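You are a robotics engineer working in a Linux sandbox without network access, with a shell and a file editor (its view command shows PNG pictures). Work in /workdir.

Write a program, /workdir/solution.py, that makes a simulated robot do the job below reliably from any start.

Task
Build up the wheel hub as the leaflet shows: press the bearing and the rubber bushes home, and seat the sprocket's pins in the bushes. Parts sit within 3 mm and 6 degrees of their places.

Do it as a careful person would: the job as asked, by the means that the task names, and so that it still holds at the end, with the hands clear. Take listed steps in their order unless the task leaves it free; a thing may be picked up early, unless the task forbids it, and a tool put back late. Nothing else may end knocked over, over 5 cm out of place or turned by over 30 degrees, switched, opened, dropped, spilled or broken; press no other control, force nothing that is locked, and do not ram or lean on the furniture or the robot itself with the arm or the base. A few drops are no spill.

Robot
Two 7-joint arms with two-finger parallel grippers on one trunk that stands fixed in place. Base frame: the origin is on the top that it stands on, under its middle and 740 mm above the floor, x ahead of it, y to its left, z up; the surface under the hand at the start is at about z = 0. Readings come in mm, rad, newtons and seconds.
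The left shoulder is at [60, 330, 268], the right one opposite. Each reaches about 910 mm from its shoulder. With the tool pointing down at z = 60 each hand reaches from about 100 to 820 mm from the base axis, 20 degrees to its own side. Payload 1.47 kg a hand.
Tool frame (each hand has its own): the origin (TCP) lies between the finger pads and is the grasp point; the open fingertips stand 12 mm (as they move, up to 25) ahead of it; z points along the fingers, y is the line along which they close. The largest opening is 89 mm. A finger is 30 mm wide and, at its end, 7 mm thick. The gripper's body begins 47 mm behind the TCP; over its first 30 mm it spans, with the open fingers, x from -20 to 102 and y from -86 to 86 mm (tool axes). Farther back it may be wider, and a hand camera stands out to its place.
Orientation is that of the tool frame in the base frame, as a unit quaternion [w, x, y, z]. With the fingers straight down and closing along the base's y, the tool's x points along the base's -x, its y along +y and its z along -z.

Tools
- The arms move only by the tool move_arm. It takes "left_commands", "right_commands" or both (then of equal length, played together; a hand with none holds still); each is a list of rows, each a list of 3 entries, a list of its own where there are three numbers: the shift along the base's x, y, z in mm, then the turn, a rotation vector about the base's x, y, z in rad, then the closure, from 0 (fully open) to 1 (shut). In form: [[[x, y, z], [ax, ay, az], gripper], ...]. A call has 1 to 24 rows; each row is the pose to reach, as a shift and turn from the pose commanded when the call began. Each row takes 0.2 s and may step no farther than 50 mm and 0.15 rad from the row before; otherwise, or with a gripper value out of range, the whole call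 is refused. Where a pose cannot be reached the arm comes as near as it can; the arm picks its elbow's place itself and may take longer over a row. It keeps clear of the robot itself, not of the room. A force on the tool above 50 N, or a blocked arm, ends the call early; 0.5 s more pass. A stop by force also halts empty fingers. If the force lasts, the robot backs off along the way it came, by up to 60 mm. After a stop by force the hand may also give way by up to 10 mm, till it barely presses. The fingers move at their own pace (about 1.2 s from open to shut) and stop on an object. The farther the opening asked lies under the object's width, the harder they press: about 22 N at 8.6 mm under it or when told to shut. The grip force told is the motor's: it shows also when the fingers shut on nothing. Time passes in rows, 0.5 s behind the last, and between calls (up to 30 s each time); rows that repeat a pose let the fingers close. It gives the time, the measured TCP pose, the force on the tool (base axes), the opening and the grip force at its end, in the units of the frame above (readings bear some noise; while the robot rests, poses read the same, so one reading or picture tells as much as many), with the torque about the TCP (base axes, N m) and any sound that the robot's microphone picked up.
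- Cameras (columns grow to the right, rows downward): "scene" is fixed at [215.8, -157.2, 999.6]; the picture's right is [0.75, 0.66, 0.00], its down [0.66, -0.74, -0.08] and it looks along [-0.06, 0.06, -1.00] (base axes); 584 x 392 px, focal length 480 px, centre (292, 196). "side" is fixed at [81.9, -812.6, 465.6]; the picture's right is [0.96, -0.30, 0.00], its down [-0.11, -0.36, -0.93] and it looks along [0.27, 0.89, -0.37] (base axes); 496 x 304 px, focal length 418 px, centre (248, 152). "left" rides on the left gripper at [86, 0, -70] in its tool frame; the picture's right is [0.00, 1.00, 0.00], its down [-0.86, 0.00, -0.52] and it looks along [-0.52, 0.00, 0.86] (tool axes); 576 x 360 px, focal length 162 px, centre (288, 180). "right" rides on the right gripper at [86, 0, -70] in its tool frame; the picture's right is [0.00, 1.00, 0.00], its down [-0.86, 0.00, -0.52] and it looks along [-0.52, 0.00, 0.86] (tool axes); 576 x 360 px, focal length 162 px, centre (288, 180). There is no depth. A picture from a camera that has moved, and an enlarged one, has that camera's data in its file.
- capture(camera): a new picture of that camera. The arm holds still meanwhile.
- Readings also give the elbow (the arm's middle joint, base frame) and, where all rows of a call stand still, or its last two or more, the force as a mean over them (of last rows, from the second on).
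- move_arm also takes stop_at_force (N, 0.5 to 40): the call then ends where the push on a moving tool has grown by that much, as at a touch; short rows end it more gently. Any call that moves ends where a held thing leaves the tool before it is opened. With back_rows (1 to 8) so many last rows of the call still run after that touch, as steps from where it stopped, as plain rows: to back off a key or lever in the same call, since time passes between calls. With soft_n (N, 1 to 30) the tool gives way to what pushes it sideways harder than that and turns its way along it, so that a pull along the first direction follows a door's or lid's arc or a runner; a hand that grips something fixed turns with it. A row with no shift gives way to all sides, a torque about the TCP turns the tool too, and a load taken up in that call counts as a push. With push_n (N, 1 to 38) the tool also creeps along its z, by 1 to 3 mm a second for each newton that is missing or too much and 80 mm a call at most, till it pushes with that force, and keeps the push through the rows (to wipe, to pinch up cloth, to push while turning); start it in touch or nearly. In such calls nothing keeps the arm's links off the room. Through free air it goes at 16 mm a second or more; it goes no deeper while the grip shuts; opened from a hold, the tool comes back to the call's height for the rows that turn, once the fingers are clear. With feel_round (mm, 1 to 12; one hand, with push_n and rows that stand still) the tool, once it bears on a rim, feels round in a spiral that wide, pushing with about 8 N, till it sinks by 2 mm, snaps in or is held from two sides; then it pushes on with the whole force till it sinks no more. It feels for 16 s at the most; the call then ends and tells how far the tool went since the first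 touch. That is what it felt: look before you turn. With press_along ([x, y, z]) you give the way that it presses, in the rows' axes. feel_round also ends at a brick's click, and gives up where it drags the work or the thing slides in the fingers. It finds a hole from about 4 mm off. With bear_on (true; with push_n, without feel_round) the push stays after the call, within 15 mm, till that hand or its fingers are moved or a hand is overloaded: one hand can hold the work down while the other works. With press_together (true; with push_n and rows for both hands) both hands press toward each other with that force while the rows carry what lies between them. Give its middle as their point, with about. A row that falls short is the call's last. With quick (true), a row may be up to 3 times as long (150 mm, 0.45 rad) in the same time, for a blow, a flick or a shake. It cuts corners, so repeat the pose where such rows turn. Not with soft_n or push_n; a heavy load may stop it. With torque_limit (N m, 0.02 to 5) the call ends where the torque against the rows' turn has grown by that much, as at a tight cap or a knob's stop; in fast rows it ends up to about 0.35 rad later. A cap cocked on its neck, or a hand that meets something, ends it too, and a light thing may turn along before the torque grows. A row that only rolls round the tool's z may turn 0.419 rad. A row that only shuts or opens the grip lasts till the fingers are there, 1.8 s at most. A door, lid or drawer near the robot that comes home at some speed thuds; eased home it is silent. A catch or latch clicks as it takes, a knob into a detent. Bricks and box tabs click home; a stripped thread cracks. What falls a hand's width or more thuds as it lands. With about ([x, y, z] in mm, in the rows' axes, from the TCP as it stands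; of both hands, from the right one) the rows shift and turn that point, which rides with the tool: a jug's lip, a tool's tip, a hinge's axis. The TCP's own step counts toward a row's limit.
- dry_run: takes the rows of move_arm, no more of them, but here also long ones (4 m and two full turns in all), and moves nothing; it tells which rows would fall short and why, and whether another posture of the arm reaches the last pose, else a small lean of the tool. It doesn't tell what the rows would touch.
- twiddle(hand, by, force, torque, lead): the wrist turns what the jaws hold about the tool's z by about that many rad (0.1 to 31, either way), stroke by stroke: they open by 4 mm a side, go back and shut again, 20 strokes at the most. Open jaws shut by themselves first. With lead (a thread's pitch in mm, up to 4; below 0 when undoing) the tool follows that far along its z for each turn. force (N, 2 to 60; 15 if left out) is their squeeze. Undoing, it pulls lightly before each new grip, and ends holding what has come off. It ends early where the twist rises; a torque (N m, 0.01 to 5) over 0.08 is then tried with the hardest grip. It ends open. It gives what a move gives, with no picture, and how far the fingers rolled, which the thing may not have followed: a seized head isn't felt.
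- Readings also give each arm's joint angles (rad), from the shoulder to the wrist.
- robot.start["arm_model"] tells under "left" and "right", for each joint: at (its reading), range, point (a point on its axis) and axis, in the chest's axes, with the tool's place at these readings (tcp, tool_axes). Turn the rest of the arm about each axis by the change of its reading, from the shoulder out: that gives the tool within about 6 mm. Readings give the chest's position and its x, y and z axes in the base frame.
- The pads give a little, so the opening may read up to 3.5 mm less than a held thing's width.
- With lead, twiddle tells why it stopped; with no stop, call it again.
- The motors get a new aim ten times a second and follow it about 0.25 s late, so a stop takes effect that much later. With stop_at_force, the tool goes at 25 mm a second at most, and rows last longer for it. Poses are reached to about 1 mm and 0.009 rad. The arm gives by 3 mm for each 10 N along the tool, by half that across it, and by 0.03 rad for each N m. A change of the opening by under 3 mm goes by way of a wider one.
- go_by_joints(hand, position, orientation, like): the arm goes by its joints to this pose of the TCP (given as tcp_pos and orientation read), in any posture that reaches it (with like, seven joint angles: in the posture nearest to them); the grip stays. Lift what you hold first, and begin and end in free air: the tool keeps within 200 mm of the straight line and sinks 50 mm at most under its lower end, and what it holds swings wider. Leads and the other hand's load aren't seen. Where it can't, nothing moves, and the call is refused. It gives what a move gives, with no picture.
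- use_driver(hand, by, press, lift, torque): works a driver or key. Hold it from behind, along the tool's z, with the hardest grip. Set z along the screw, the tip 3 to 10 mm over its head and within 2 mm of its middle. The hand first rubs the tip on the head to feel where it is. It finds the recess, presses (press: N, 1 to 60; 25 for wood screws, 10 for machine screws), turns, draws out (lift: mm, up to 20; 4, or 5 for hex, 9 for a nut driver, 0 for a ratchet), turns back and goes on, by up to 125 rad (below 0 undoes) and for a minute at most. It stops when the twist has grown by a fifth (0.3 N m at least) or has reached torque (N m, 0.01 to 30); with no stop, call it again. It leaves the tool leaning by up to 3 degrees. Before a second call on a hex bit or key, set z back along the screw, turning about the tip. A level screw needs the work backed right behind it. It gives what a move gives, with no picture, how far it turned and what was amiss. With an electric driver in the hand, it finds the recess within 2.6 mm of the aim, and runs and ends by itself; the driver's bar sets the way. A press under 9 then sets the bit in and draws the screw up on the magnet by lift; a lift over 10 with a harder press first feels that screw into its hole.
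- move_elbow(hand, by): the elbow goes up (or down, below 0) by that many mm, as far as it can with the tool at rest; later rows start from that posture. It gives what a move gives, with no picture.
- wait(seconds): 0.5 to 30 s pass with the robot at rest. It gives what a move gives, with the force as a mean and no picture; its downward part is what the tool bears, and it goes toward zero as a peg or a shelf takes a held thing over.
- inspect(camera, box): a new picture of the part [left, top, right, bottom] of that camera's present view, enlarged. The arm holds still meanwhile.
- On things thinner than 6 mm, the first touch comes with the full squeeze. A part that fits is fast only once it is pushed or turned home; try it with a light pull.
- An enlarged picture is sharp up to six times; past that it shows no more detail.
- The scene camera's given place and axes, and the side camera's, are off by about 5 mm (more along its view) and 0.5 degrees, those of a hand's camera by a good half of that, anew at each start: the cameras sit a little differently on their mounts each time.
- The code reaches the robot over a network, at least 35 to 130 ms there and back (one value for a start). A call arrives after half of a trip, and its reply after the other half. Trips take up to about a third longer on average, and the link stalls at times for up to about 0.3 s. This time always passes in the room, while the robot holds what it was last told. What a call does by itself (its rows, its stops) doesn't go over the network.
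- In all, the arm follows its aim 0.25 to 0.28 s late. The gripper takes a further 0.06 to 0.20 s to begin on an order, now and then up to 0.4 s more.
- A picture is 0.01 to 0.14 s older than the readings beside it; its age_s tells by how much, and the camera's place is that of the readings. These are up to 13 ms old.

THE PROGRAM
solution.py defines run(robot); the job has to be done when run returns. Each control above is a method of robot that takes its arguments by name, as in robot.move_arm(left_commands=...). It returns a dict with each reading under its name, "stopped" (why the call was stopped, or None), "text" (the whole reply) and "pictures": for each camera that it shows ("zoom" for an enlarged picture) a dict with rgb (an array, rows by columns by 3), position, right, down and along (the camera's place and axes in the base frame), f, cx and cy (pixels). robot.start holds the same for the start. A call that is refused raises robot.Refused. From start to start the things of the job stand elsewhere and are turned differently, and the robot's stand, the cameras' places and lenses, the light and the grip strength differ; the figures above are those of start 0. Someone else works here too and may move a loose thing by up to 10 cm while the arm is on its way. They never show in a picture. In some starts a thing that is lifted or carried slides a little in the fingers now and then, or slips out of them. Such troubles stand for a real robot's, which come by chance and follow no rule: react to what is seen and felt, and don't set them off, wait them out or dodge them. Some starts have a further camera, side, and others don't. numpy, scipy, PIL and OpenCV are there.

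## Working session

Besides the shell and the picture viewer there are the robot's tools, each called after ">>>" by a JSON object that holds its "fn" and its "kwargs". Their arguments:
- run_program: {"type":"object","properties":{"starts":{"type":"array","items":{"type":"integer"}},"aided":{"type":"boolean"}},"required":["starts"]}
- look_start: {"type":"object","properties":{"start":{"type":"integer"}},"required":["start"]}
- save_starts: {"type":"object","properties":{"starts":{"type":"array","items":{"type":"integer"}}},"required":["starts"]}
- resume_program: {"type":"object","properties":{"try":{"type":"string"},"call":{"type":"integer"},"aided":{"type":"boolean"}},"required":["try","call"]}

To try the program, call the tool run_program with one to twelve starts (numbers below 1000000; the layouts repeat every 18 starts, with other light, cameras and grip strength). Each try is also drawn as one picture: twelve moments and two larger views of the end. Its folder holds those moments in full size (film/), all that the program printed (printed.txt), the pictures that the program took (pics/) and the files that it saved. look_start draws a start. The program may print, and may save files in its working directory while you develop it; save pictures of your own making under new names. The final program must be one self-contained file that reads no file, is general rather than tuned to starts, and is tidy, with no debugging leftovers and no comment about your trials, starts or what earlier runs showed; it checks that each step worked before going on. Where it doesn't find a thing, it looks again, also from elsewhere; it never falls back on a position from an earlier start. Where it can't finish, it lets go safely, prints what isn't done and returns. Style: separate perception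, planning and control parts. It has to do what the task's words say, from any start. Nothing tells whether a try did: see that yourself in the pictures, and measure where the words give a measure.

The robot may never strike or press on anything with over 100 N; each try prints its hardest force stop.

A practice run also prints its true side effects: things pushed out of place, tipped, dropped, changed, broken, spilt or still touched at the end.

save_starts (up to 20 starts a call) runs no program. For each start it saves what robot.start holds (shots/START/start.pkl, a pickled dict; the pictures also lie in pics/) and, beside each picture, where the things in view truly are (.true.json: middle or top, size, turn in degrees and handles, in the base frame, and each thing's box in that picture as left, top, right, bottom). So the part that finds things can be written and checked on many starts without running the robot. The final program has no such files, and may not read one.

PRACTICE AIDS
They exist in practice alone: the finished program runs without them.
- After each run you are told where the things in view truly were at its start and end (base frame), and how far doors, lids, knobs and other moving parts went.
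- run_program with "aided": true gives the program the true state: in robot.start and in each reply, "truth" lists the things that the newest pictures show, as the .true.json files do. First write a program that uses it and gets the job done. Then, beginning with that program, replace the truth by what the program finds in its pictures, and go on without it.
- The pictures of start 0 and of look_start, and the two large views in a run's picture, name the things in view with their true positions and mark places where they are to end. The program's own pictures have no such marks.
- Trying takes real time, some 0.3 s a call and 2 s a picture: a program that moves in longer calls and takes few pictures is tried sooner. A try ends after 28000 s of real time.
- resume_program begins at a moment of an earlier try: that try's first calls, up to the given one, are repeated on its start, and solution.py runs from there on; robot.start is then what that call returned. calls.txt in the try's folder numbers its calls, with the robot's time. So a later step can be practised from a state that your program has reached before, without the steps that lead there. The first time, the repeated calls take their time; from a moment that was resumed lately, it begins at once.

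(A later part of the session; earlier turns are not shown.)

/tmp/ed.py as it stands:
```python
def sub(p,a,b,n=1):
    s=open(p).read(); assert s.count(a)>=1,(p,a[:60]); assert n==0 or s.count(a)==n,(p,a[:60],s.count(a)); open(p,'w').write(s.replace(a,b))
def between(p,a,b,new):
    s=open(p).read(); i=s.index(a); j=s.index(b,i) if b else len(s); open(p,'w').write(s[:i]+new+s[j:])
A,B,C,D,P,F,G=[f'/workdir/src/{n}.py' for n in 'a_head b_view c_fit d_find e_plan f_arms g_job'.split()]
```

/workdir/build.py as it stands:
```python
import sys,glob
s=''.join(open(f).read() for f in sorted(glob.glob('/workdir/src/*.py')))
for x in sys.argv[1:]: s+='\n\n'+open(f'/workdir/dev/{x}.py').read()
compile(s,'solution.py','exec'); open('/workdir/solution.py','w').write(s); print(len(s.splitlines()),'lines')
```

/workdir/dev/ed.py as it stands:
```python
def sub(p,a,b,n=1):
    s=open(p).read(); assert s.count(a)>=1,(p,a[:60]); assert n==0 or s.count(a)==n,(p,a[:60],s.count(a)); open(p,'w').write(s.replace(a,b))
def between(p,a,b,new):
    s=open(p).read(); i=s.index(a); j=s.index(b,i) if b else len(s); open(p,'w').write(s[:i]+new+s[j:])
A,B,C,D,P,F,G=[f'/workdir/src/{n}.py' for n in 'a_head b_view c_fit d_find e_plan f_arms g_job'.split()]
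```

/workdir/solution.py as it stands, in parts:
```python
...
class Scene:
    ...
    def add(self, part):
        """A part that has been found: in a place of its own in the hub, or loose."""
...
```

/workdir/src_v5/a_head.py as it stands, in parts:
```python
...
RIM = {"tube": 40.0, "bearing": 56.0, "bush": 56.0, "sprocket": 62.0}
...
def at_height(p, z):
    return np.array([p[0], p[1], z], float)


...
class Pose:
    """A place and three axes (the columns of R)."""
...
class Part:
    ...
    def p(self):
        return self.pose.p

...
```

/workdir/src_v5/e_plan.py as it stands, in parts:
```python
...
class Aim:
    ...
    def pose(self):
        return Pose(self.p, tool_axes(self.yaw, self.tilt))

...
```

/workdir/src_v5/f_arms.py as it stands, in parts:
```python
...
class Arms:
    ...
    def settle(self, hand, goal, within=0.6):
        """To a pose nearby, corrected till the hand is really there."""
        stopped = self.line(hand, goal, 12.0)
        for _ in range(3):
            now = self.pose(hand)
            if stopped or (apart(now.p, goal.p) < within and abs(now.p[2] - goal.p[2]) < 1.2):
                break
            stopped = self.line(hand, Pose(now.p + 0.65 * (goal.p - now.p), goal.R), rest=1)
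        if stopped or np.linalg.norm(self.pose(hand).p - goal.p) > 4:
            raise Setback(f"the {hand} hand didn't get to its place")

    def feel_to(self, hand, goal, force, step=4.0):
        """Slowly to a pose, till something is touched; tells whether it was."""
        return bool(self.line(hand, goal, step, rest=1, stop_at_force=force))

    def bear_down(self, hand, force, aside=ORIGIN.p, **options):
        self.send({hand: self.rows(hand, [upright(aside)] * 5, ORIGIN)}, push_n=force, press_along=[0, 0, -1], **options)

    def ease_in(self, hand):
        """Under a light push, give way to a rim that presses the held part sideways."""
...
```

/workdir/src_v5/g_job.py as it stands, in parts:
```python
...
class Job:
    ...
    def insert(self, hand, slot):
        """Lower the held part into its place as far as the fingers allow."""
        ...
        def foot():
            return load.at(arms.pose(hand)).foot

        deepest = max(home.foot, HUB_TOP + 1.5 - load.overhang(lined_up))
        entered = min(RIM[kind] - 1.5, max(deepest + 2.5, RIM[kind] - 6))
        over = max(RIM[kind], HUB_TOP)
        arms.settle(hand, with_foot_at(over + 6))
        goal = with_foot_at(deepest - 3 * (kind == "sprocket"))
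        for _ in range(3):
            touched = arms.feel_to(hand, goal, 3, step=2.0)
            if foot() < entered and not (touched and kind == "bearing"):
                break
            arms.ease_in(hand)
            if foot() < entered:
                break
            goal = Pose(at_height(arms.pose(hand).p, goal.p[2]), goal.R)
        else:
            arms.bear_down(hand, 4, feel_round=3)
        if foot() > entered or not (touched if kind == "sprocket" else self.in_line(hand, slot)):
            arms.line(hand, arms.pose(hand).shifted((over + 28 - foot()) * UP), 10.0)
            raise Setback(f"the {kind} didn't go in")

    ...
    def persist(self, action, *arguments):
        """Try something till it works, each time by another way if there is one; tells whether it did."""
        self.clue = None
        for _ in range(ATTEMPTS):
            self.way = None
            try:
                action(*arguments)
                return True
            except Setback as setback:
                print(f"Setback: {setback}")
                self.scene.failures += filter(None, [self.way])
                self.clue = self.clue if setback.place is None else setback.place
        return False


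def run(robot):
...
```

```bash
cd /workdir; cp dev/ed.py /tmp/ed.py; cat > /tmp/e1.py <<'EOF'
import sys; sys.path.insert(0,'/tmp')
from ed import *
sub(G,'''        for _ in range(3):
            touched = arms.feel_to(hand, goal, 3, step=2.0)
            if foot() < entered and not (touched and kind == "bearing"):
                break
            arms.ease_in(hand)
            if foot() < entered:
                break
            goal = Pose(at_height(arms.pose(hand).p, goal.p[2]), goal.R)
        else:
            arms.bear_down(hand, 4, feel_round=3)
''','''        touched = arms.feel_to(hand, goal, 3, step=2.0)
        for last in (False, False, False, True):
            if foot() < entered and not (touched and kind == "bearing"):
                break
            if last and foot() > RIM[kind] - 2:
                arms.bear_down(hand, 4, feel_round=3)
            else:
                arms.ease_in(hand)
            if foot() < entered:
                break
            touched = arms.feel_to(hand, Pose(at_height(arms.pose(hand).p, goal.p[2]), goal.R), 3, step=2.0)
''')
EOF
python3 /tmp/e1.py; cat src/b_view.py src/c_fit.py
```

```text
# ======================================================================================
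# Perception: pictures
# ======================================================================================

class Mount:
    """How a camera really sits, as a shift and a turn in its own axes."""

    def __init__(self):
        self.offset = np.zeros(6)
        self.measured = False


class View:
    """A picture with its camera, and the robot's solids that hide a part of it.
    The camera's pose follows the mount's calibration."""

    def __init__(self, picture, mount):
        self.rgb = np.asarray(picture["rgb"], np.float32)
        axes = np.array([picture["right"], picture["down"], picture["along"]], float).T
        self.given = Pose(np.array(picture["position"], float), Rotation.from_matrix(axes).as_matrix())
        self.f = float(picture["f"])
        self.centre = np.array([picture["cx"], picture["cy"]], float) - 0.5
        self.size = self.rgb.shape[1], self.rgb.shape[0]
        self.mount = mount
        self.screens = list(POST)

    @property
    def camera(self):
        return self.given @ Pose(self.mount.offset[:3], turn(self.mount.offset[3:]))

    @cached_property
    def tone(self):
        """Log brightness, in which an edge is as strong in shadow as in light."""
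        return np.log(self.rgb + 20)

    @cached_property
    def edges(self):
        return edge_field(self.tone)

    def project(self, points):
        v = self.camera.local(points)
        return self.centre + self.f * v[..., :2] / np.maximum(v[..., 2:], 1e-3)

    def pixels_per_mm(self, point):
        return self.f / max(self.camera.local(point)[2], 20.0)

    def sees(self, uv, margin=2):
        width, height = self.size
        return ((uv[..., 0] > margin) & (uv[..., 0] < width - 1 - margin)
                & (uv[..., 1] > margin) & (uv[..., 1] < height - 1 - margin))

    def hidden(self, points, solids, margin):
        """Which points lie behind one of the solids, grown by the margin."""
        eye = self.camera.p
        hidden = np.zeros(len(points), bool)
        toward = unit(eye - points)
        for solid in solids:
            near, far = np.zeros(len(points)), np.linalg.norm(eye - points, axis=1)
            for _ in range(22):     # the distance to a convex solid has one minimum along a ray
                probes = np.stack([(near + far) / 2 - 0.02, (near + far) / 2 + 0.02])
                before, after = solid.distance(points + probes[..., None] * toward)
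                near, far = np.where(after < before, probes[0], near), np.where(after < before, far, probes[1])
                if (far - near).max() < 1.0:
                    break
            hidden |= np.minimum(before, after) < margin
        return hidden

    def behind(self, solids):
        """The same picture, with more things known to hide a part of it."""
        view = copy(self)
        view.screens = self.screens + solids
        return view

    def plane(self, z):
        """Homography from (x, y) at height z to pixels."""
        camera = self.camera
        lens = np.array([[self.f, 0, self.centre[0]], [0, self.f, self.centre[1]], [0, 0, 1]])
        return lens @ camera.R.T @ np.array([[1, 0, -camera.p[0]], [0, 1, -camera.p[1]], [0, 0, z - camera.p[2]]])

    def from_above(self, grid, z):
        """The tone as a map of the plane at height z."""
        shrink = grid.cell * self.f / max(self.camera.p[2] - z, 20.0)
        image = cv2.GaussianBlur(self.tone, (0, 0), 0.35 * shrink) if shrink > 1.5 else self.tone
        return cv2.warpPerspective(image, self.plane(z) @ grid.to_world, grid.shape[::-1],
                                   flags=cv2.INTER_LINEAR | cv2.WARP_INVERSE_MAP, borderMode=cv2.BORDER_REPLICATE)

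    def covers(self, grid, z):
        """Which cells at height z the picture shows."""
        points = grid.points(z)[::6, ::6]
        flat = points.reshape(-1, 3)
        shown = self.sees(self.project(flat)) & (self.camera.local(flat)[:, 2] > 1)
        shown[shown] = ~self.hidden(flat[shown], self.screens, 1.0) if shown.any() else False
        coarse = shown.reshape(points.shape[:2])
        rows, columns = (np.minimum((np.arange(n) + 3) // 6, m - 1) for n, m in zip(grid.shape, coarse.shape))
        return coarse[np.ix_(rows, columns)]


class HandView(View):
    """A picture of a hand's camera, placed by the tool's reading, with the fingers that it shows."""

    def __init__(self, picture, mount, tool, camera_in_tool, gap):
        super().__init__(picture, mount)
        self.tool, self.given = tool, tool @ camera_in_tool
        self.screens += finger_solids(tool, gap)


class Grid:
    """Cells over a rectangle of the table: rows go along y, columns along x."""

    def __init__(self, low, high, cell):
        self.low, self.cell = np.array(low[:2], float), cell
        self.shape = tuple(int((high[k] - low[k]) / cell) + 1 for k in (1, 0))
        self.to_world = np.array([[cell, 0, low[0]], [0, cell, low[1]], [0, 0, 1]], float)

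    def points(self, z=0.0):
        rows, columns = np.indices(self.shape)
        return np.stack([self.low[0] + self.cell * columns, self.low[1] + self.cell * rows,
                         np.full(self.shape, float(z))], -1)

    def peaks(self, scores, least, spacing, most):
        """The best local maxima of a map, as (place, row, column)."""
        width = 2 * int(spacing / self.cell) + 1
        rows, columns = np.nonzero((scores >= ndimage.maximum_filter(scores, width)) & (scores > least))
        order = np.argsort(-scores[rows, columns])[:most]
        return [(np.array([*(self.low + self.cell * np.array([c, r])), 0.0]), r, c)
                for r, c in zip(rows[order], columns[order])]


def sample(image, uv):
    """Values of an image at the pixel places uv, of any shape."""
    flat = uv.reshape(-1, 2).astype(np.float32)
    padded = np.resize(flat, (-(-len(flat) // 1024), 1024, 2))
    values = cv2.remap(image, padded, None, cv2.INTER_LINEAR, borderMode=cv2.BORDER_REPLICATE)
    return values.reshape(-1, *image.shape[2:])[:len(flat)].reshape(*uv.shape[:-1], *image.shape[2:])


def channel_sum(image):
    return cv2.transform(image, np.ones((1, 3), np.float32))


def edge_field(tone):
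    """Cosine and sine of twice the direction across the edges; near 0 where there is no edge."""
    smooth = cv2.GaussianBlur(tone, (0, 0), 0.8)
    gx, gy = (cv2.Sobel(smooth, -1, dx, 1 - dx, scale=0.125) for dx in (1, 0))
    xx, yy, xy = channel_sum(gx * gx), channel_sum(gy * gy), channel_sum(gx * gy)
    floor = np.clip(12 * np.median(xx + yy), 0.02 ** 2, 0.06 ** 2)
    return np.dstack([xx - yy, 2 * xy]) / (xx + yy + floor)[..., None]


def raised_points(reference, partners):
    """Stereo by a sweep of level planes: the points that stand above the table,
    in the frame of the reference camera."""
    def blur(a):
        return cv2.boxFilter(a, -1, (5, 5))

    def detail(image):
        mean = blur(image)
        return mean, np.maximum(blur(channel_sum(image * image)) - channel_sum(mean * mean), 0)

    camera = reference.camera
    heights = camera.p[2] - 1 / np.linspace(1 / (camera.p[2] + 10), 1 / (camera.p[2] - TALLEST), 110)
    base = cv2.GaussianBlur(reference.rgb, (0, 0), 0.7)
    others = [cv2.GaussianBlur(view.rgb, (0, 0), 0.7) for view in partners]
    base_mean, base_variance = detail(base)
    agreement = np.zeros((len(heights), *base_variance.shape), np.float32)
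    for level, z in enumerate(heights):
        for view, image in zip(partners, others):
            warp = view.plane(z) @ np.linalg.inv(reference.plane(z))
            moved = cv2.warpPerspective(image, warp, reference.size, flags=cv2.INTER_LINEAR | cv2.WARP_INVERSE_MAP)
            mean, variance = detail(moved)
            shared = blur(channel_sum(base * moved)) - channel_sum(base_mean * mean)
            colour = channel_sum(cv2.absdiff(base_mean, mean)) / (channel_sum(base_mean + mean) + 60)
            agreement[level] += (2 * shared / (base_variance + variance + 12) - colour) / len(partners)
    best = agreement.argmax(0)
    score = agreement.max(0)
    on_table = agreement[heights < 9].max(0)
    for near in range(-3, 4):
        np.put_along_axis(agreement, np.clip(best + near, 0, len(heights) - 1)[None], -1, 0)
    sure = (score > 0.6) & (score > on_table + 0.15) & (score > agreement.max(0) + 0.08) & (heights[best] > 14)
    levels = np.where(sure, best, -100).astype(np.int16)
    cv2.filterSpeckles(levels, -100, 25, 2)
    rows, columns = np.nonzero(levels >= 0)
    rays = np.c_[(np.c_[columns, rows] - reference.centre) / reference.f, np.ones(len(rows))]
    return rays * ((heights[levels[rows, columns]] - camera.p[2]) / (rays @ camera.R[2]))[:, None]


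def unseen_space(clouds, grid):
    """Points that fill what the nearest picture doesn't show to be free: the space
    beyond its edges and behind the tall things in it. clouds: (view, its raised points)."""
    levels = np.arange(0, TALLEST, grid.cell)
    tops, nearest = np.full(grid.shape, TALLEST), np.full(grid.shape, np.inf)
    for view, points in clouds:
        surface = np.zeros(view.size[::-1], np.float32)
        columns, rows = np.clip(view.project(points).round().astype(int), 0, np.array(view.size) - 1).T
        surface[rows, columns] = points[:, 2]
        surface = cv2.dilate(surface, np.ones((25, 25), np.uint8))
        lowest_free = np.full(grid.shape, TALLEST)
        for z in levels[::-1]:
            uv = view.project(grid.points(z))
            lowest_free[view.sees(uv) & (sample(surface, uv) < z + 25)] = z
        distance = np.where(view.sees(uv), np.linalg.norm(grid.points() - view.camera.p, axis=-1), np.inf)
        tops, nearest = np.where(distance < nearest, lowest_free, tops), np.minimum(distance, nearest)
    return np.concatenate([grid.points(z)[tops >= max(z, 100)] for z in levels])


# ======================================================================================
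# Perception: fitting a part's outline to pictures
# ======================================================================================

def arc(radius, z, centre=(0, 0), start=0.0, end=2 * np.pi):
    """Points along an arc, with their tangents."""
    count = int(np.clip((end - start) * radius / 1.8, 3, 96))
    angles = start + (end - start) * (np.arange(count) + 0.5) / count
    return at_height(centre, z) + radius * ray(angles), ray(angles + QUARTER)


def teeth(z):
    def edge(angles):
        phase = np.abs(wrap(angles * TEETH)) / np.pi
        return z * UP + np.interp(phase, *TOOTH)[:, None] * ray(angles)

    angles = 2 * np.pi / TEETH * (np.arange(TEETH)[:, None] + [-0.24, -0.17, 0.17, 0.24, 0.5]).ravel()
    return edge(angles), unit(edge(angles + 0.004) - edge(angles - 0.004))


def sleeve_lines(kind, eye):
    """The silhouette of a chamfered sleeve and the rings on the end that faces the eye, in its own frame."""
    radius, _, height = SIZE[kind]
    inward, length = CHAMFER[kind]
    end = np.copysign(height / 2, eye[2])
    shoulder = end - np.copysign(length, end)
    facing, distance = heading(eye), max(np.hypot(eye[0], eye[1]), 1.0)
    rise = (abs(eye[2]) - height / 2) / distance
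    wall = np.arccos(min(1.0, radius / distance))       # the wall is seen this far round, the chamfers so much more or less
    upper, lower = (np.arccos(np.clip(radius / distance + sign * rise * inward / length, -1, 1)) for sign in (-1, 1))
    arcs = [(radius, shoulder, wall, upper), (radius, -shoulder, lower, wall), (radius - inward, -end, 0.0, lower)]
    lines = []
    if rise > 0.25:
        lines += [arc(r, end) for r in FACE_RINGS[kind]]
    if rise <= 0.25 or max(FACE_RINGS[kind]) < radius - inward - 0.5:
        arcs.append((radius - inward, end, upper, np.pi))
    for side in (-1, 1):
        lines += [arc(r, z, start=facing + min(side * a, side * b), end=facing + max(side * a, side * b))
                  for r, z, a, b in arcs if b - a > 0.25]
        if wall > 0.3:
            along = np.linspace(-shoulder, shoulder, int(height / 2.5))[:, None] * UP
            lines.append((radius * ray(facing + side * wall) + along, np.tile(UP, (len(along), 1))))
    return lines


def outline(part, eye):
    """The edges that a part turns toward the eye, as points and tangents in the base frame."""
    radius, bore, height = SIZE[part.kind]
    top = height / 2
    if part.kind == "hub":
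        lines = [arc(radius, top), arc(SEAT_RADIUS, top)]
        lines += [arc(POCKET_RADIUS, top, PITCH * ray(k * QUARTER)) for k in range(4)]
    elif part.kind == "sprocket":
        plate = PLATE_TOP - top
        lines = [teeth(plate), arc(BOSS_TOP_RADIUS, top), arc(bore, top), arc(COLLAR_RADIUS, plate)]
        lines += [arc(HOLE_RADIUS, plate, HOLE_PITCH * ray((k + 0.5) * QUARTER)) for k in range(4)]
    else:
        lines = sleeve_lines(part.kind, part.pose.local(eye))
    points, tangents = (np.concatenate(column) for column in zip(*lines))
    return part.pose.apply(points), tangents @ part.pose.R.T


def visible_outline(view, parts, others=()):
    """The outline of a group of parts, without what they or anything else hide."""
    points, tangents = [], []
    for part in parts:
        p, t = outline(part, view.camera.p)
        own = part_solids(part)[:1] if part.kind == "sprocket" else []
        fellows = [solid for other in parts if other is not part for solid in part_solids(other)]
        around = [solid for other in others for solid in part_solids(other)]
        keep = view.sees(view.project(p), 3)
        if keep.any():
            keep[keep] = ~(view.hidden(p[keep], own + fellows, -0.4) | view.hidden(p[keep], view.screens + around, 1.2))
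        points.append(p[keep])
        tangents.append(t[keep])
    return np.concatenate(points), np.concatenate(tangents)


def across(view, points, tangents):
    """Pixel places of outline points, and the picture's direction across the outline."""
    uv = view.project(points)
    along = unit(view.project(points + 0.1 * tangents) - uv)
    return uv, along[..., ::-1] * [1, -1]


def edge_match(view, uv, normals):
    """From 1 where the picture has an edge that runs as expected to 0 or less where not."""
    field = sample(view.edges, uv)
    nx, ny = normals[..., 0], normals[..., 1]
    return (field[..., 0] * (nx * nx - ny * ny) + field[..., 1] * 2 * nx * ny) * view.sees(uv)


def nearest_edges(view, uv, normals, reach):
    """Along each normal, the clearest edge within reach: its pixel place and its weight."""
    steps = np.arange(-reach - 2.0, reach + 2.01, 0.5)
    profile = sample(view.tone, uv[:, None] + steps[:, None] * normals[:, None])
    slope = np.linalg.norm(ndimage.gaussian_filter1d(profile, 1.6, axis=1, order=1), axis=-1)
    crest = (slope[:, 1:-1] >= slope[:, :-2]) & (slope[:, 1:-1] > slope[:, 2:]) & (np.abs(steps[1:-1]) <= reach)
    merit = crest * np.sqrt(slope[:, 1:-1]) * np.exp(-0.7 * (steps[1:-1] / reach) ** 2)
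    rows, k = np.arange(len(uv)), merit.argmax(1) + 1
    close = steps[k, None] + np.arange(-2.5, 2.6, 0.5)
    rise = (np.diff(sample(view.rgb, uv[:, None] + close[..., None] * normals[:, None]), axis=1) ** 2).sum(-1) + 1e-6
    found = uv + ((rise * (close[:, 1:] - 0.25)).sum(1) / rise.sum(1))[:, None] * normals
    return found, np.clip(edge_match(view, found, normals), 0, 1) * crest[rows, k - 1]


ON_TABLE = (30, 30, 0, 0, 0, 0.3)       # how far a fit may shift and turn a part; 0: not at all
MOUNT_PLAY = (2.0, 2.0, 4.0, 0.004, 0.004)


def carried(parts, motion):
    return [replace(part, pose=motion @ part.pose) for part in parts]


def slide_onto(views, parts, span, axes=np.eye(3)[:2], others=()):
    """The group shifted, by up to span along two axes, to where it matches the edges best."""
    ticks = np.linspace(-span, span, 2 * int(np.clip(span / 0.7, 4, 20)) + 1)
    shifts = np.stack(np.meshgrid(ticks, ticks), -1).reshape(-1, 2) @ axes
    total = -0.5 * (np.linalg.norm(shifts, axis=1) / span) ** 2
    for view in views:
        points, tangents = visible_outline(view, parts, others)
        if len(points):
            total += edge_match(view, view.project(points + shifts[:, None]), across(view, points, tangents)[1]).sum(1)
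    return carried(parts, upright(shifts[total.argmax()]))


def fit(views, parts, play=ON_TABLE, axes=np.eye(3), others=(), mount=None, reaches=(2.5, 1.2, 0.7)):
    """Move a rigid group of parts onto the edges in the pictures, and with it the given
    mount. The first part of the group comes back with the share of its outline that was found."""
    free = np.flatnonzero(play)
    spread = np.r_[np.array(play, float)[free], MOUNT_PLAY if mount else []]
    pivot = parts[0].p
    level_axes = views[0].given.R[:2]       # a camera's turn about the vertical can't be told from the part's

    def motion(x):
        values, six = x * spread, np.zeros(6)
        six[free] = values[:len(free)]
        if mount:
            mount.offset = np.r_[values[-5:-2], values[-2:] @ level_axes]
        rotation = turn(axes @ six[3:])
        return Pose(pivot + axes @ six[:3] - rotation @ pivot, rotation)

    x = np.zeros(len(spread))
    now = motion(x)
    outlines = [(view, *visible_outline(view, parts, others)) for view in views]
    outlines = [entry for entry in outlines if len(entry[1]) > 10]
    if not outlines:
        return replace(parts[0], score=0.0)
    for reach in reaches:
        matches = []
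        for view, points, tangents in outlines:
            uv, normals = across(view, now.apply(points), tangents @ now.R.T)
            pixels = max(reach * view.pixels_per_mm(pivot), 1.5)
            found, weight = nearest_edges(view, uv, normals, pixels)
            matches.append((view, points, normals, found, weight * 3 / pixels))

        def misfit(x):
            now = motion(x)
            off = np.concatenate([weight * ((view.project(now.apply(points)) - found) * normals).sum(1)
                                  for view, points, normals, found, weight in matches])
            return np.r_[np.sign(off) * np.sqrt(np.log1p(off ** 2)), x]

        x = least_squares(misfit, x, max_nfev=12).x
        now = motion(x)
    match = [edge_match(view, *across(view, now.apply(points), tangents @ now.R.T)) for view, points, tangents in outlines]
    return replace(carried(parts, now)[0], score=float(np.concatenate(match).mean()))
```

```bash
cd /workdir; cat src/d_find.py
```

```text
# ======================================================================================
# Perception: finding the parts
# ======================================================================================

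# The circles by which a flat-topped part is first spotted: (height, radius) of those round
# its axis, and (height, radius, pitch, angle from the part's yaw) of its four holes.
RINGS = {"hub": [(56.0, 55.9), (56.0, SEAT_RADIUS)],
         "sprocket": [(42.0, BOSS_TOP_RADIUS), (42.0, 8.35), (PLATE_TOP, COLLAR_RADIUS)],
         "bearing": [(10.0, SEAL_RADII[0]), (10.0, SEAL_RADII[1]), (9.0, 16.0)]}
HOLES = {"hub": (56.0, POCKET_RADIUS, PITCH, 0.0), "sprocket": (PLATE_TOP, HOLE_RADIUS, HOLE_PITCH, QUARTER / 2)}
STRAY_LEVELS = [((8.0, 12.0), 11), ((20.0, 29.0), 5), ((52.0, 60.0, 67.0, 74.0), 5)]    # heights, and how many places to try
LEAST_SCORE = {"hub": 0.45, "sprocket": 0.52, "bearing": 0.62, "bush": 0.58, "tube": 0.55}


def polar_grid(radius, cell):
    ticks = np.arange(-int(radius / cell) - 2, int(radius / cell) + 3) * cell
    x, y = np.meshgrid(ticks, ticks)
    return np.hypot(x, y), np.arctan2(y, x)


def ring_map(field, radius, cell):
    """How well the edges round each cell form a circle of this radius."""
    distance, angle = polar_grid(radius, cell)
    band = np.maximum(0, 1 - np.abs(distance - radius) / (1.2 * cell))
    kernels = [(band * wave(2 * angle) / band.sum()).astype(np.float32) for wave in (np.cos, np.sin)]
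    return sum(cv2.filter2D(field[..., k], -1, kernels[k]) for k in (0, 1))


def band_mean(image, inner, outer, cell):
    distance, _ = polar_grid(outer, cell)
    band = ((distance >= inner) & (distance <= outer)).astype(np.float32)
    return cv2.filter2D(image, -1, band / band.sum())


def pooled(views, grid, z, measure):
    """The mean of a map over the pictures that show each cell."""
    total, count = 0.0, 0.0
    for view in views:
        shown = view.covers(grid, z)
        if shown.any():
            total, count = total + measure(view) * shown, count + shown
    return total / (count + 0.05) + np.zeros(grid.shape, np.float32)


def spot_flat(views, grid, kind, most):
    """Likely poses of the hub, the sprocket or the bearing."""
    def rings(z, radius):
        return pooled(views, grid, z, lambda view: ring_map(edge_field(view.from_above(grid, z)), radius, grid.cell))

    score = sum(rings(z, radius) for z, radius in RINGS[kind]) / len(RINGS[kind])
    yaws = np.zeros(grid.shape)
    if kind in HOLES:
        z, radius, pitch, phase = HOLES[kind]
        holes, best = rings(z, radius).astype(np.float32), np.full(grid.shape, -1.0)
        for yaw in np.linspace(0, QUARTER, 36, endpoint=False):
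            offsets = pitch / grid.cell * ray(yaw + phase + QUARTER * np.arange(4))
            four = sum(cv2.warpAffine(holes, np.array([[1, 0, -dx], [0, 1, -dy]]), grid.shape[::-1]) for dx, dy, _ in offsets) / 4
            yaws, best = np.where(four > best, yaw, yaws), np.maximum(four, best)
        score = (score + best) / 2
    return [standing(kind, place, yaws[row, column]) for place, row, column in grid.peaks(score, 0.1, 12, most)]


def likeness(tone, kind):
    """How much a tone is like a part's: red for the bearing, golden for the sprocket, else dark or brown."""
    red, green, blue = np.moveaxis(tone, -1, 0)
    if kind in ("bearing", "sprocket"):
        return red - green if kind == "bearing" else np.clip(green - blue, 0.2, 0.7)
    return 0.8 * (red - blue) * (kind == "tube") - tone.max(-1)


def spot_blobs(views, grid, kind, most, heights=(13.0,), under=None):
    """Places of things with the colour and about the size of a part.
    If the parts under them are given, only at heights at which they can rest."""
    def contrast(view, z):
        alike = likeness(view.from_above(grid, z), kind)
        core, beyond = {"bearing": (13, 19), "sprocket": (50, 64)}.get(kind, (9, 15))
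        return band_mean(alike, 0, core, grid.cell) - band_mean(alike, beyond, beyond + 6, grid.cell)

    maps = np.array([pooled(views, grid, z, lambda view: contrast(view, z)) for z in heights])
    if under is not None:
        maps *= np.array([can_rest(grid.points(z), under) for z in heights])
    return [at_height(place, heights[maps[:, row, column].argmax()])
            for place, row, column in grid.peaks(maps.max(0), 0.06, max(10, SIZE[kind][0] / 2), most)]


def ground(points, parts):
    """Height of what lies under the points: the table or the top of a part."""
    tops = [part.top * (np.linalg.norm((points - part.p)[..., :2], axis=-1) < SIZE[part.kind][0] + 2) for part in parts]
    return np.max(tops + [np.zeros(points.shape[:-1])], 0)


def can_rest(points, parts):
    """Whether the middle of a small part could be there: on what lies under it, or sunk into a hole of it."""
    return np.abs(points[..., 2] - ground(points, parts) - 3) < 19


def colour_at(views, points, percentile=50):
    """The colour of the points, over the pictures that show them."""
    seen = []
    for view in views:
        uv = view.project(points)
        seen.append(sample(view.rgb, uv)[view.sees(uv) & ~view.hidden(points, view.screens, 1.0)])
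    seen = np.concatenate(seen)
    return np.percentile(seen, percentile, 0) if len(seen) else np.full(3, np.nan)


def right_colour(views, part):
    """The bearing has a red seal; a bush and the tube are darker than what lies round them."""
    radius, _, height = SIZE[part.kind]
    if part.kind == "bearing":
        end = np.copysign(height / 2, part.pose.local(views[0].camera.p)[2])
        seal, race = (colour_at(views, part.pose.apply(arc(r, end)[0])) + 5 for r in (11.0, 14.4))
        return bool(seal[0] / seal[1] > 1.15 * race[0] / race[1])
    if part.kind in ("bush", "tube"):
        core = part.pose.apply(np.concatenate([arc(0.6 * radius, z * height)[0] for z in (-0.3, -0.15, 0.0, 0.15)]))
        around = arc(radius + 12, part.p[2], part.p)[0]
        return bool(colour_at(views, core, 20).max() < 0.85 * colour_at(views, around).max())
    return True


def showing(views, point):
    return [view for view in views if view.sees(view.project(point), 6) and view.camera.local(point)[2] > 20
            and not view.hidden(point[None], view.screens, 0.0)[0]]


def credible(views, part):
    """The part, if enough of its outline is borne out; a leaning sprocket hides more of its own."""
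    if not part or not right_colour(views, part):
        return None
    return part if part.score > LEAST_SCORE[part.kind] - 0.1 * (part.kind == "sprocket" and part.fallen) else None


def settle(views, guess, span, others=()):
    """The part fitted near a guess of its place, or None if the pictures don't bear it out."""
    views = showing(views, guess.p)
    if not views:
        return None
    play = (30, 30, 0, 0, 0, 0.3 if guess.kind in HOLES or guess.fallen else 0)
    return credible(views, fit(views, slide_onto(views, [guess], span, others=others), play, others=others))


def clearest_first(parts):
    return sorted(filter(None, parts), key=lambda part: -part.score)


def best_of(parts):
    return next(iter(clearest_first(parts)), None)


def find_flat(views, grid, kind, others=()):
    return best_of(settle(views, guess, 3, others) for guess in spot_flat(views, grid, kind, 4))


def find_dark(views, grid, others=(), most=16):
    """Bushes and tubes, the clearest first."""
    def vacant(place):
        return all(apart(place, other.p) > SIZE[other.kind][0] + 4 for other in [*others, *found])

    found = []
    for place in spot_blobs(views, grid, "bush", most + 8 * len(others)):
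        part = vacant(place) and best_of(settle(views, standing(kind, place), 9, others) for kind in ("bush", "tube"))
        if part and vacant(part.p):
            found.append(part)
    return clearest_first(found)


def find_parts(views, grid, assembly):
    """All the loose parts that the pictures show."""
    parts = []
    for kind in ("sprocket", "bearing"):
        if all(part.kind != kind for part in assembly):
            parts += filter(None, [find_flat(views, grid, kind, assembly + parts)])
    return parts + find_dark(views, grid, assembly + parts)


def leanings(place, most, step, ends_alike=False):
    """Poses at a place whose axes point every way, up to a lean."""
    for lean in np.arange(0, most + 0.01, step):
        span = np.pi if ends_alike and lean > 1.5 else 2 * np.pi
        for direction in np.linspace(0, span, int(span * np.sin(lean) / (1.07 * step)) + 1, endpoint=False):
            yield leaning(place, direction, lean)


def lattice(span, step):
    ticks = np.arange(-span, span + 0.01, step)
    return np.stack(np.meshgrid(ticks, ticks, ticks), -1).reshape(-1, 3)


def outline_match(views, part, shifts):
    """How well the pictures bear out the outline of a part, at each of the shifts."""
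    edges = [(view, *(column[::2] for column in outline(part, view.camera.p))) for view in views]
    return np.mean([edge_match(view, view.project(points + shifts[:, None]), across(view, points, tangents)[1]).mean(1)
                    for view, points, tangents in edges], 0)


def fit_sleeve(views, kind, place):
    """The small part near a place, whichever way its axis points."""
    shifts, guesses, fits = lattice(6.0, 2.0), [], []
    for pose in leanings(place, QUARTER, QUARTER / 6, ends_alike=True):
        total = outline_match(views, Part(kind, pose), shifts) - 10.0 * (Part(kind, pose).foot + shifts[:, 2] < -4)
        guesses.append(Part(kind, pose.shifted(shifts[total.argmax()]), total.max()))
    for part in clearest_first(guesses)[:4]:
        for reaches in ((3.5, 2.0), (1.5, 0.8)):
            part = fit(views, [part], (5, 5, 5, 0.3, 0.3, 0), part.pose.R, reaches=reaches)
        fits.append(part)
    return best_of(part for part in fits if np.linalg.norm(part.p - place) < 16)


def fit_sprocket(views, place):
    """The sprocket near a place, however it leans: its plate is laid over the golden patch, then its outline is fitted."""
    def laid(poses, shifts):
        for pose in poses:
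            inner, rim, beyond = (np.mean([sample(image, view.project(pose.apply(radius * around) + shifts[:, None])).mean(1)
                                           for view, image in zip(views, golden)], 0) for radius in (32, 51, 62))
            total = inner / 2 + rim - beyond
            yield Part("sprocket", pose.shifted(shifts[total.argmax()]), total.max())

    around, golden = ray(np.arange(30) * np.pi / 15), [likeness(view.tone, "sprocket") for view in views]
    fits = []
    for part in clearest_first(laid(leanings(place, 1.3, 0.18), lattice(24.0, 6.0)))[:4]:
        part = best_of(laid((part.pose @ pose for pose in leanings(ORIGIN.p, 0.16, 0.04)), lattice(6.0, 2.0)))
        part = Part("sprocket", part.pose @ upright(3 * UP))
        for reaches in ((3.5, 2.0), (2.5, 1.5), (1.5, 0.8)):
            twists = [Part("sprocket", part.pose @ upright(ORIGIN.p, yaw)) for yaw in np.linspace(0, QUARTER, 45, endpoint=False)]
            part = max(twists, key=lambda twist: outline_match(views, twist, ORIGIN.p[None])[0])
            part = fit(views, [part], (5, 5, 5, 0.3, 0.3, 0.1), part.pose.R, reaches=reaches)
        fits.append(part)
    return best_of(fits)


def stray_sleeves(views, grid, kind, others, clear, hints):
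    """Small parts in any pose that aren't among the others."""
    def rests(part):
        return can_rest(part.p, others) and -8 < part.foot < ground(part.p, others) + 4

    def distinct(part, other):
        return np.linalg.norm(part.p - other.p) > (13 if "bearing" in (kind, other.kind) else 18)

    def vacant(place):
        return clear(place) and all(apart(place, other.p) > SIZE[other.kind][0] + 6 or place[2] > other.top + 8
                                    for other in others if other.kind not in HOLES)

    views = [view.behind([solid for other in others for solid in part_solids(other)]) for view in views]
    places, strays = list(hints), []
    for heights, most in STRAY_LEVELS:
        places += [*filter(vacant, spot_blobs(views, grid, kind, 100, heights, others))][:most]
    for part in clearest_first(fit_sleeve(showing(views, place), kind, place) for place in places if showing(views, place)):
        if (clear(part.p) and rests(part) and right_colour(views, part)
                and all(distinct(part, other) for other in others + strays)):
            strays.append(part)
    return strays


def find_strays(views, grid, kind, others, clear, hints=()):
    """Parts of a kind in any pose, however faint, the clearest first. clear tells where one could be."""
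    if kind != "sprocket":
        return stray_sleeves(views, grid, kind, others, clear, hints)
    places = [place for place in spot_blobs(views, grid, kind, 8, np.arange(18.0, 91.0, 12.0)) if clear(at_height(place, 120))]
    return clearest_first(fit_sprocket(showing(views, place), place) for place in places[:4] if showing(views, place))


def confirm(view, part, others):
    """A part seen again from near by; a dark one that stands may prove to be of the other kind."""
    kinds = ("bush", "tube") if part.kind in ("bush", "tube") and not part.fallen else (part.kind,)
    guesses = [Part(kind, part.pose.shifted((SIZE[kind][2] - SIZE[part.kind][2]) / 2 * UP)) for kind in kinds]
    return best_of(settle([view], guess, 6 if part.fallen else 12, others) for guess in guesses)


def fit_in_hand(view, part):
    """The fingers square a part to their pads, but it may slide and swing between them."""
    closing, geared = view.tool.R[:, 1], part.kind == "sprocket"
    axes = np.array([np.cross(closing, UP), closing, UP]).T
    play = (3, 1.5, 3, 0.02, 0.06, 0.2) if geared else (3, 2, 5, 0, 0.15, 0)
    fits = []
    for pitch in np.radians([0, -5, 5, -10, 10] if geared else [0, -8, 8, -16, 16]):
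        for twist in np.radians(np.arange(-15, 16, 3) if geared else [0]):
            guess = Part(part.kind, Pose(part.p, turn(pitch * closing) @ turn(twist * UP) @ part.pose.R))
            fits.append(fit([view], slide_onto([view], [guess], 10, axes.T[1:]), play, axes))
        if geared and best_of(fits).score > 0.7:
            break
    return best_of(fits)


def tube_face(view, tube):
    """How much lighter the tube's end face shows than its bore and its chamfer; the hub's empty bore has no such ring."""
    def ridge(middle):
        bore, face, chamfer = (sample(view.tone, view.project(middle + np.multiply.outer(radii, around))).mean(-1)
                               for radii in ((5.0, 5.5), (6.6, 7.0, 7.4), (8.0, 8.4, 8.8)))
        return np.median(face.max(0) - np.maximum(bore.min(0), chamfer.min(0)))

    around = ray(np.arange(48) * np.pi / 24)
    return max(ridge(at_height(tube.p, tube.top) + [dx, dy, 0]) for dx, dy in product((-0.8, 0.0, 0.8), repeat=2))


def is_seated(views, part):
    """Whether the part is in its place in the hub, at whatever height it has come to rest."""
    if part.kind == "tube":
        return any(tube_face(view, part) > 0.17 for view in views)
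    wall = Cylinder(upright(at_height(part.p, 0)), 70, 0, HUB_TOP - 2.5)
    walled = [view.behind([wall]) for view in views]
    play = (0.5, 0.5, 3, 0, 0, 0.05 * (part.kind == "sprocket"))
    seen = best_of(fit(walled, [replace(part, pose=part.pose.shifted(up * UP))], play) for up in (0, 2, 4, 7, 10, 14))
    return seen.score > 0.62 and seen.p[2] > part.p[2] - 2
```

```bash
cd /workdir; python3 build.py; cat > /tmp/scan.py <<'EOF'
import ast,re,collections
s=open('/workdir/solution.py').read(); t=ast.parse(s)
names=set()
for n in ast.walk(t):
    if isinstance(n,(ast.FunctionDef,ast.ClassDef)): names.add(n.name)
    if isinstance(n,(ast.Import,ast.ImportFrom)):
        for a in n.names: names.add(a.asname or a.name)
for n in t.body:
    if isinstance(n,ast.Assign):
        for x in ast.walk(n):
            if isinstance(x,ast.Name) and isinstance(x.ctx,ast.Store): names.add(x.id)
use=collections.Counter()
for n in ast.walk(t):
    if isinstance(n,ast.Name) and isinstance(n.ctx,ast.Load): use[n.id]+=1
    if isinstance(n,ast.Attribute) and isinstance(n.ctx,ast.Load): use[n.attr]+=1
print('unused top',[n for n in names if not use[n] and not n.startswith('__')])
# unused locals and args
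for f in ast.walk(t):
    if isinstance(f,ast.FunctionDef):
        st={x.id for x in ast.walk(f) if isinstance(x,ast.Name) and isinstance(x.ctx,ast.Store)}|{a.arg for a in f.args.args}
        ld={x.id for x in ast.walk(f) if isinstance(x,ast.Name) and isinstance(x.ctx,ast.Load)}
        u=st-ld-{'_','self','cls'}
        if u: print(f.name,u)
at={x.attr for x in ast.walk(t) if isinstance(x,ast.Attribute) and isinstance(x.ctx,ast.Store)}
print('attrs',[a for a in at if not use[a]])
import builtins
defined=names|set(dir(builtins))|{x.id for x in ast.walk(t) if isinstance(x,ast.Name) and isinstance(x.ctx,ast.Store)}|{x.arg for x in ast.walk(t) if isinstance(x,ast.arg)}|{x.name for x in ast.walk(t) if isinstance(x,ast.ExceptHandler)}
print('undefined',{x.id for x in ast.walk(t) if isinstance(x,ast.Name) and x.id not in defined})
print(max(map(len,s.splitlines())), sum(len(l)>130 for l in s.splitlines()))
EOF
python3 /tmp/scan.py; grep -n -i -E "print|open\(|truth|trial|start [0-9]|debug" solution.py; python3 -c "import solution"
```

```text
2056 lines
unused top ['run']
attrs []
undefined set()
138 6
1065:def footprint(part):
1148:            self.cloud, self.unseen = (points[np.hypot(*(points - part.p)[:, :2].T) > footprint(part) + 12]
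2044:                print(f"Setback: {setback}")
2056:    print("Not done: " + ", ".join(STEPS[done:]) if STEPS[done:] else "The hub is built up.")
```

```bash
cd /workdir; cat > /tmp/e2.py <<'EOF'
import sys; sys.path.insert(0,'/tmp')
from ed import *
sub(G,'''                self.clue = self.clue if setback.place is None else setback.place
''','''                self.clue = self.clue if setback.place is None else setback.place
            except ValueError as error:     # a fit or a plan had nothing to work on
                print(f"Setback: {error}")
''')
EOF
python3 /tmp/e2.py; python3 build.py; python3 -c "import solution"; rm -rf src_v6; cp -r src src_v6; awk 'length>130{print FILENAME": "FNR}' src/*.py
```

```text
2058 lines
src/e_plan.py: 83
src/e_plan.py: 257
src/e_plan.py: 342
src/e_plan.py: 377
src/e_plan.py: 475
src/g_job.py: 131
```

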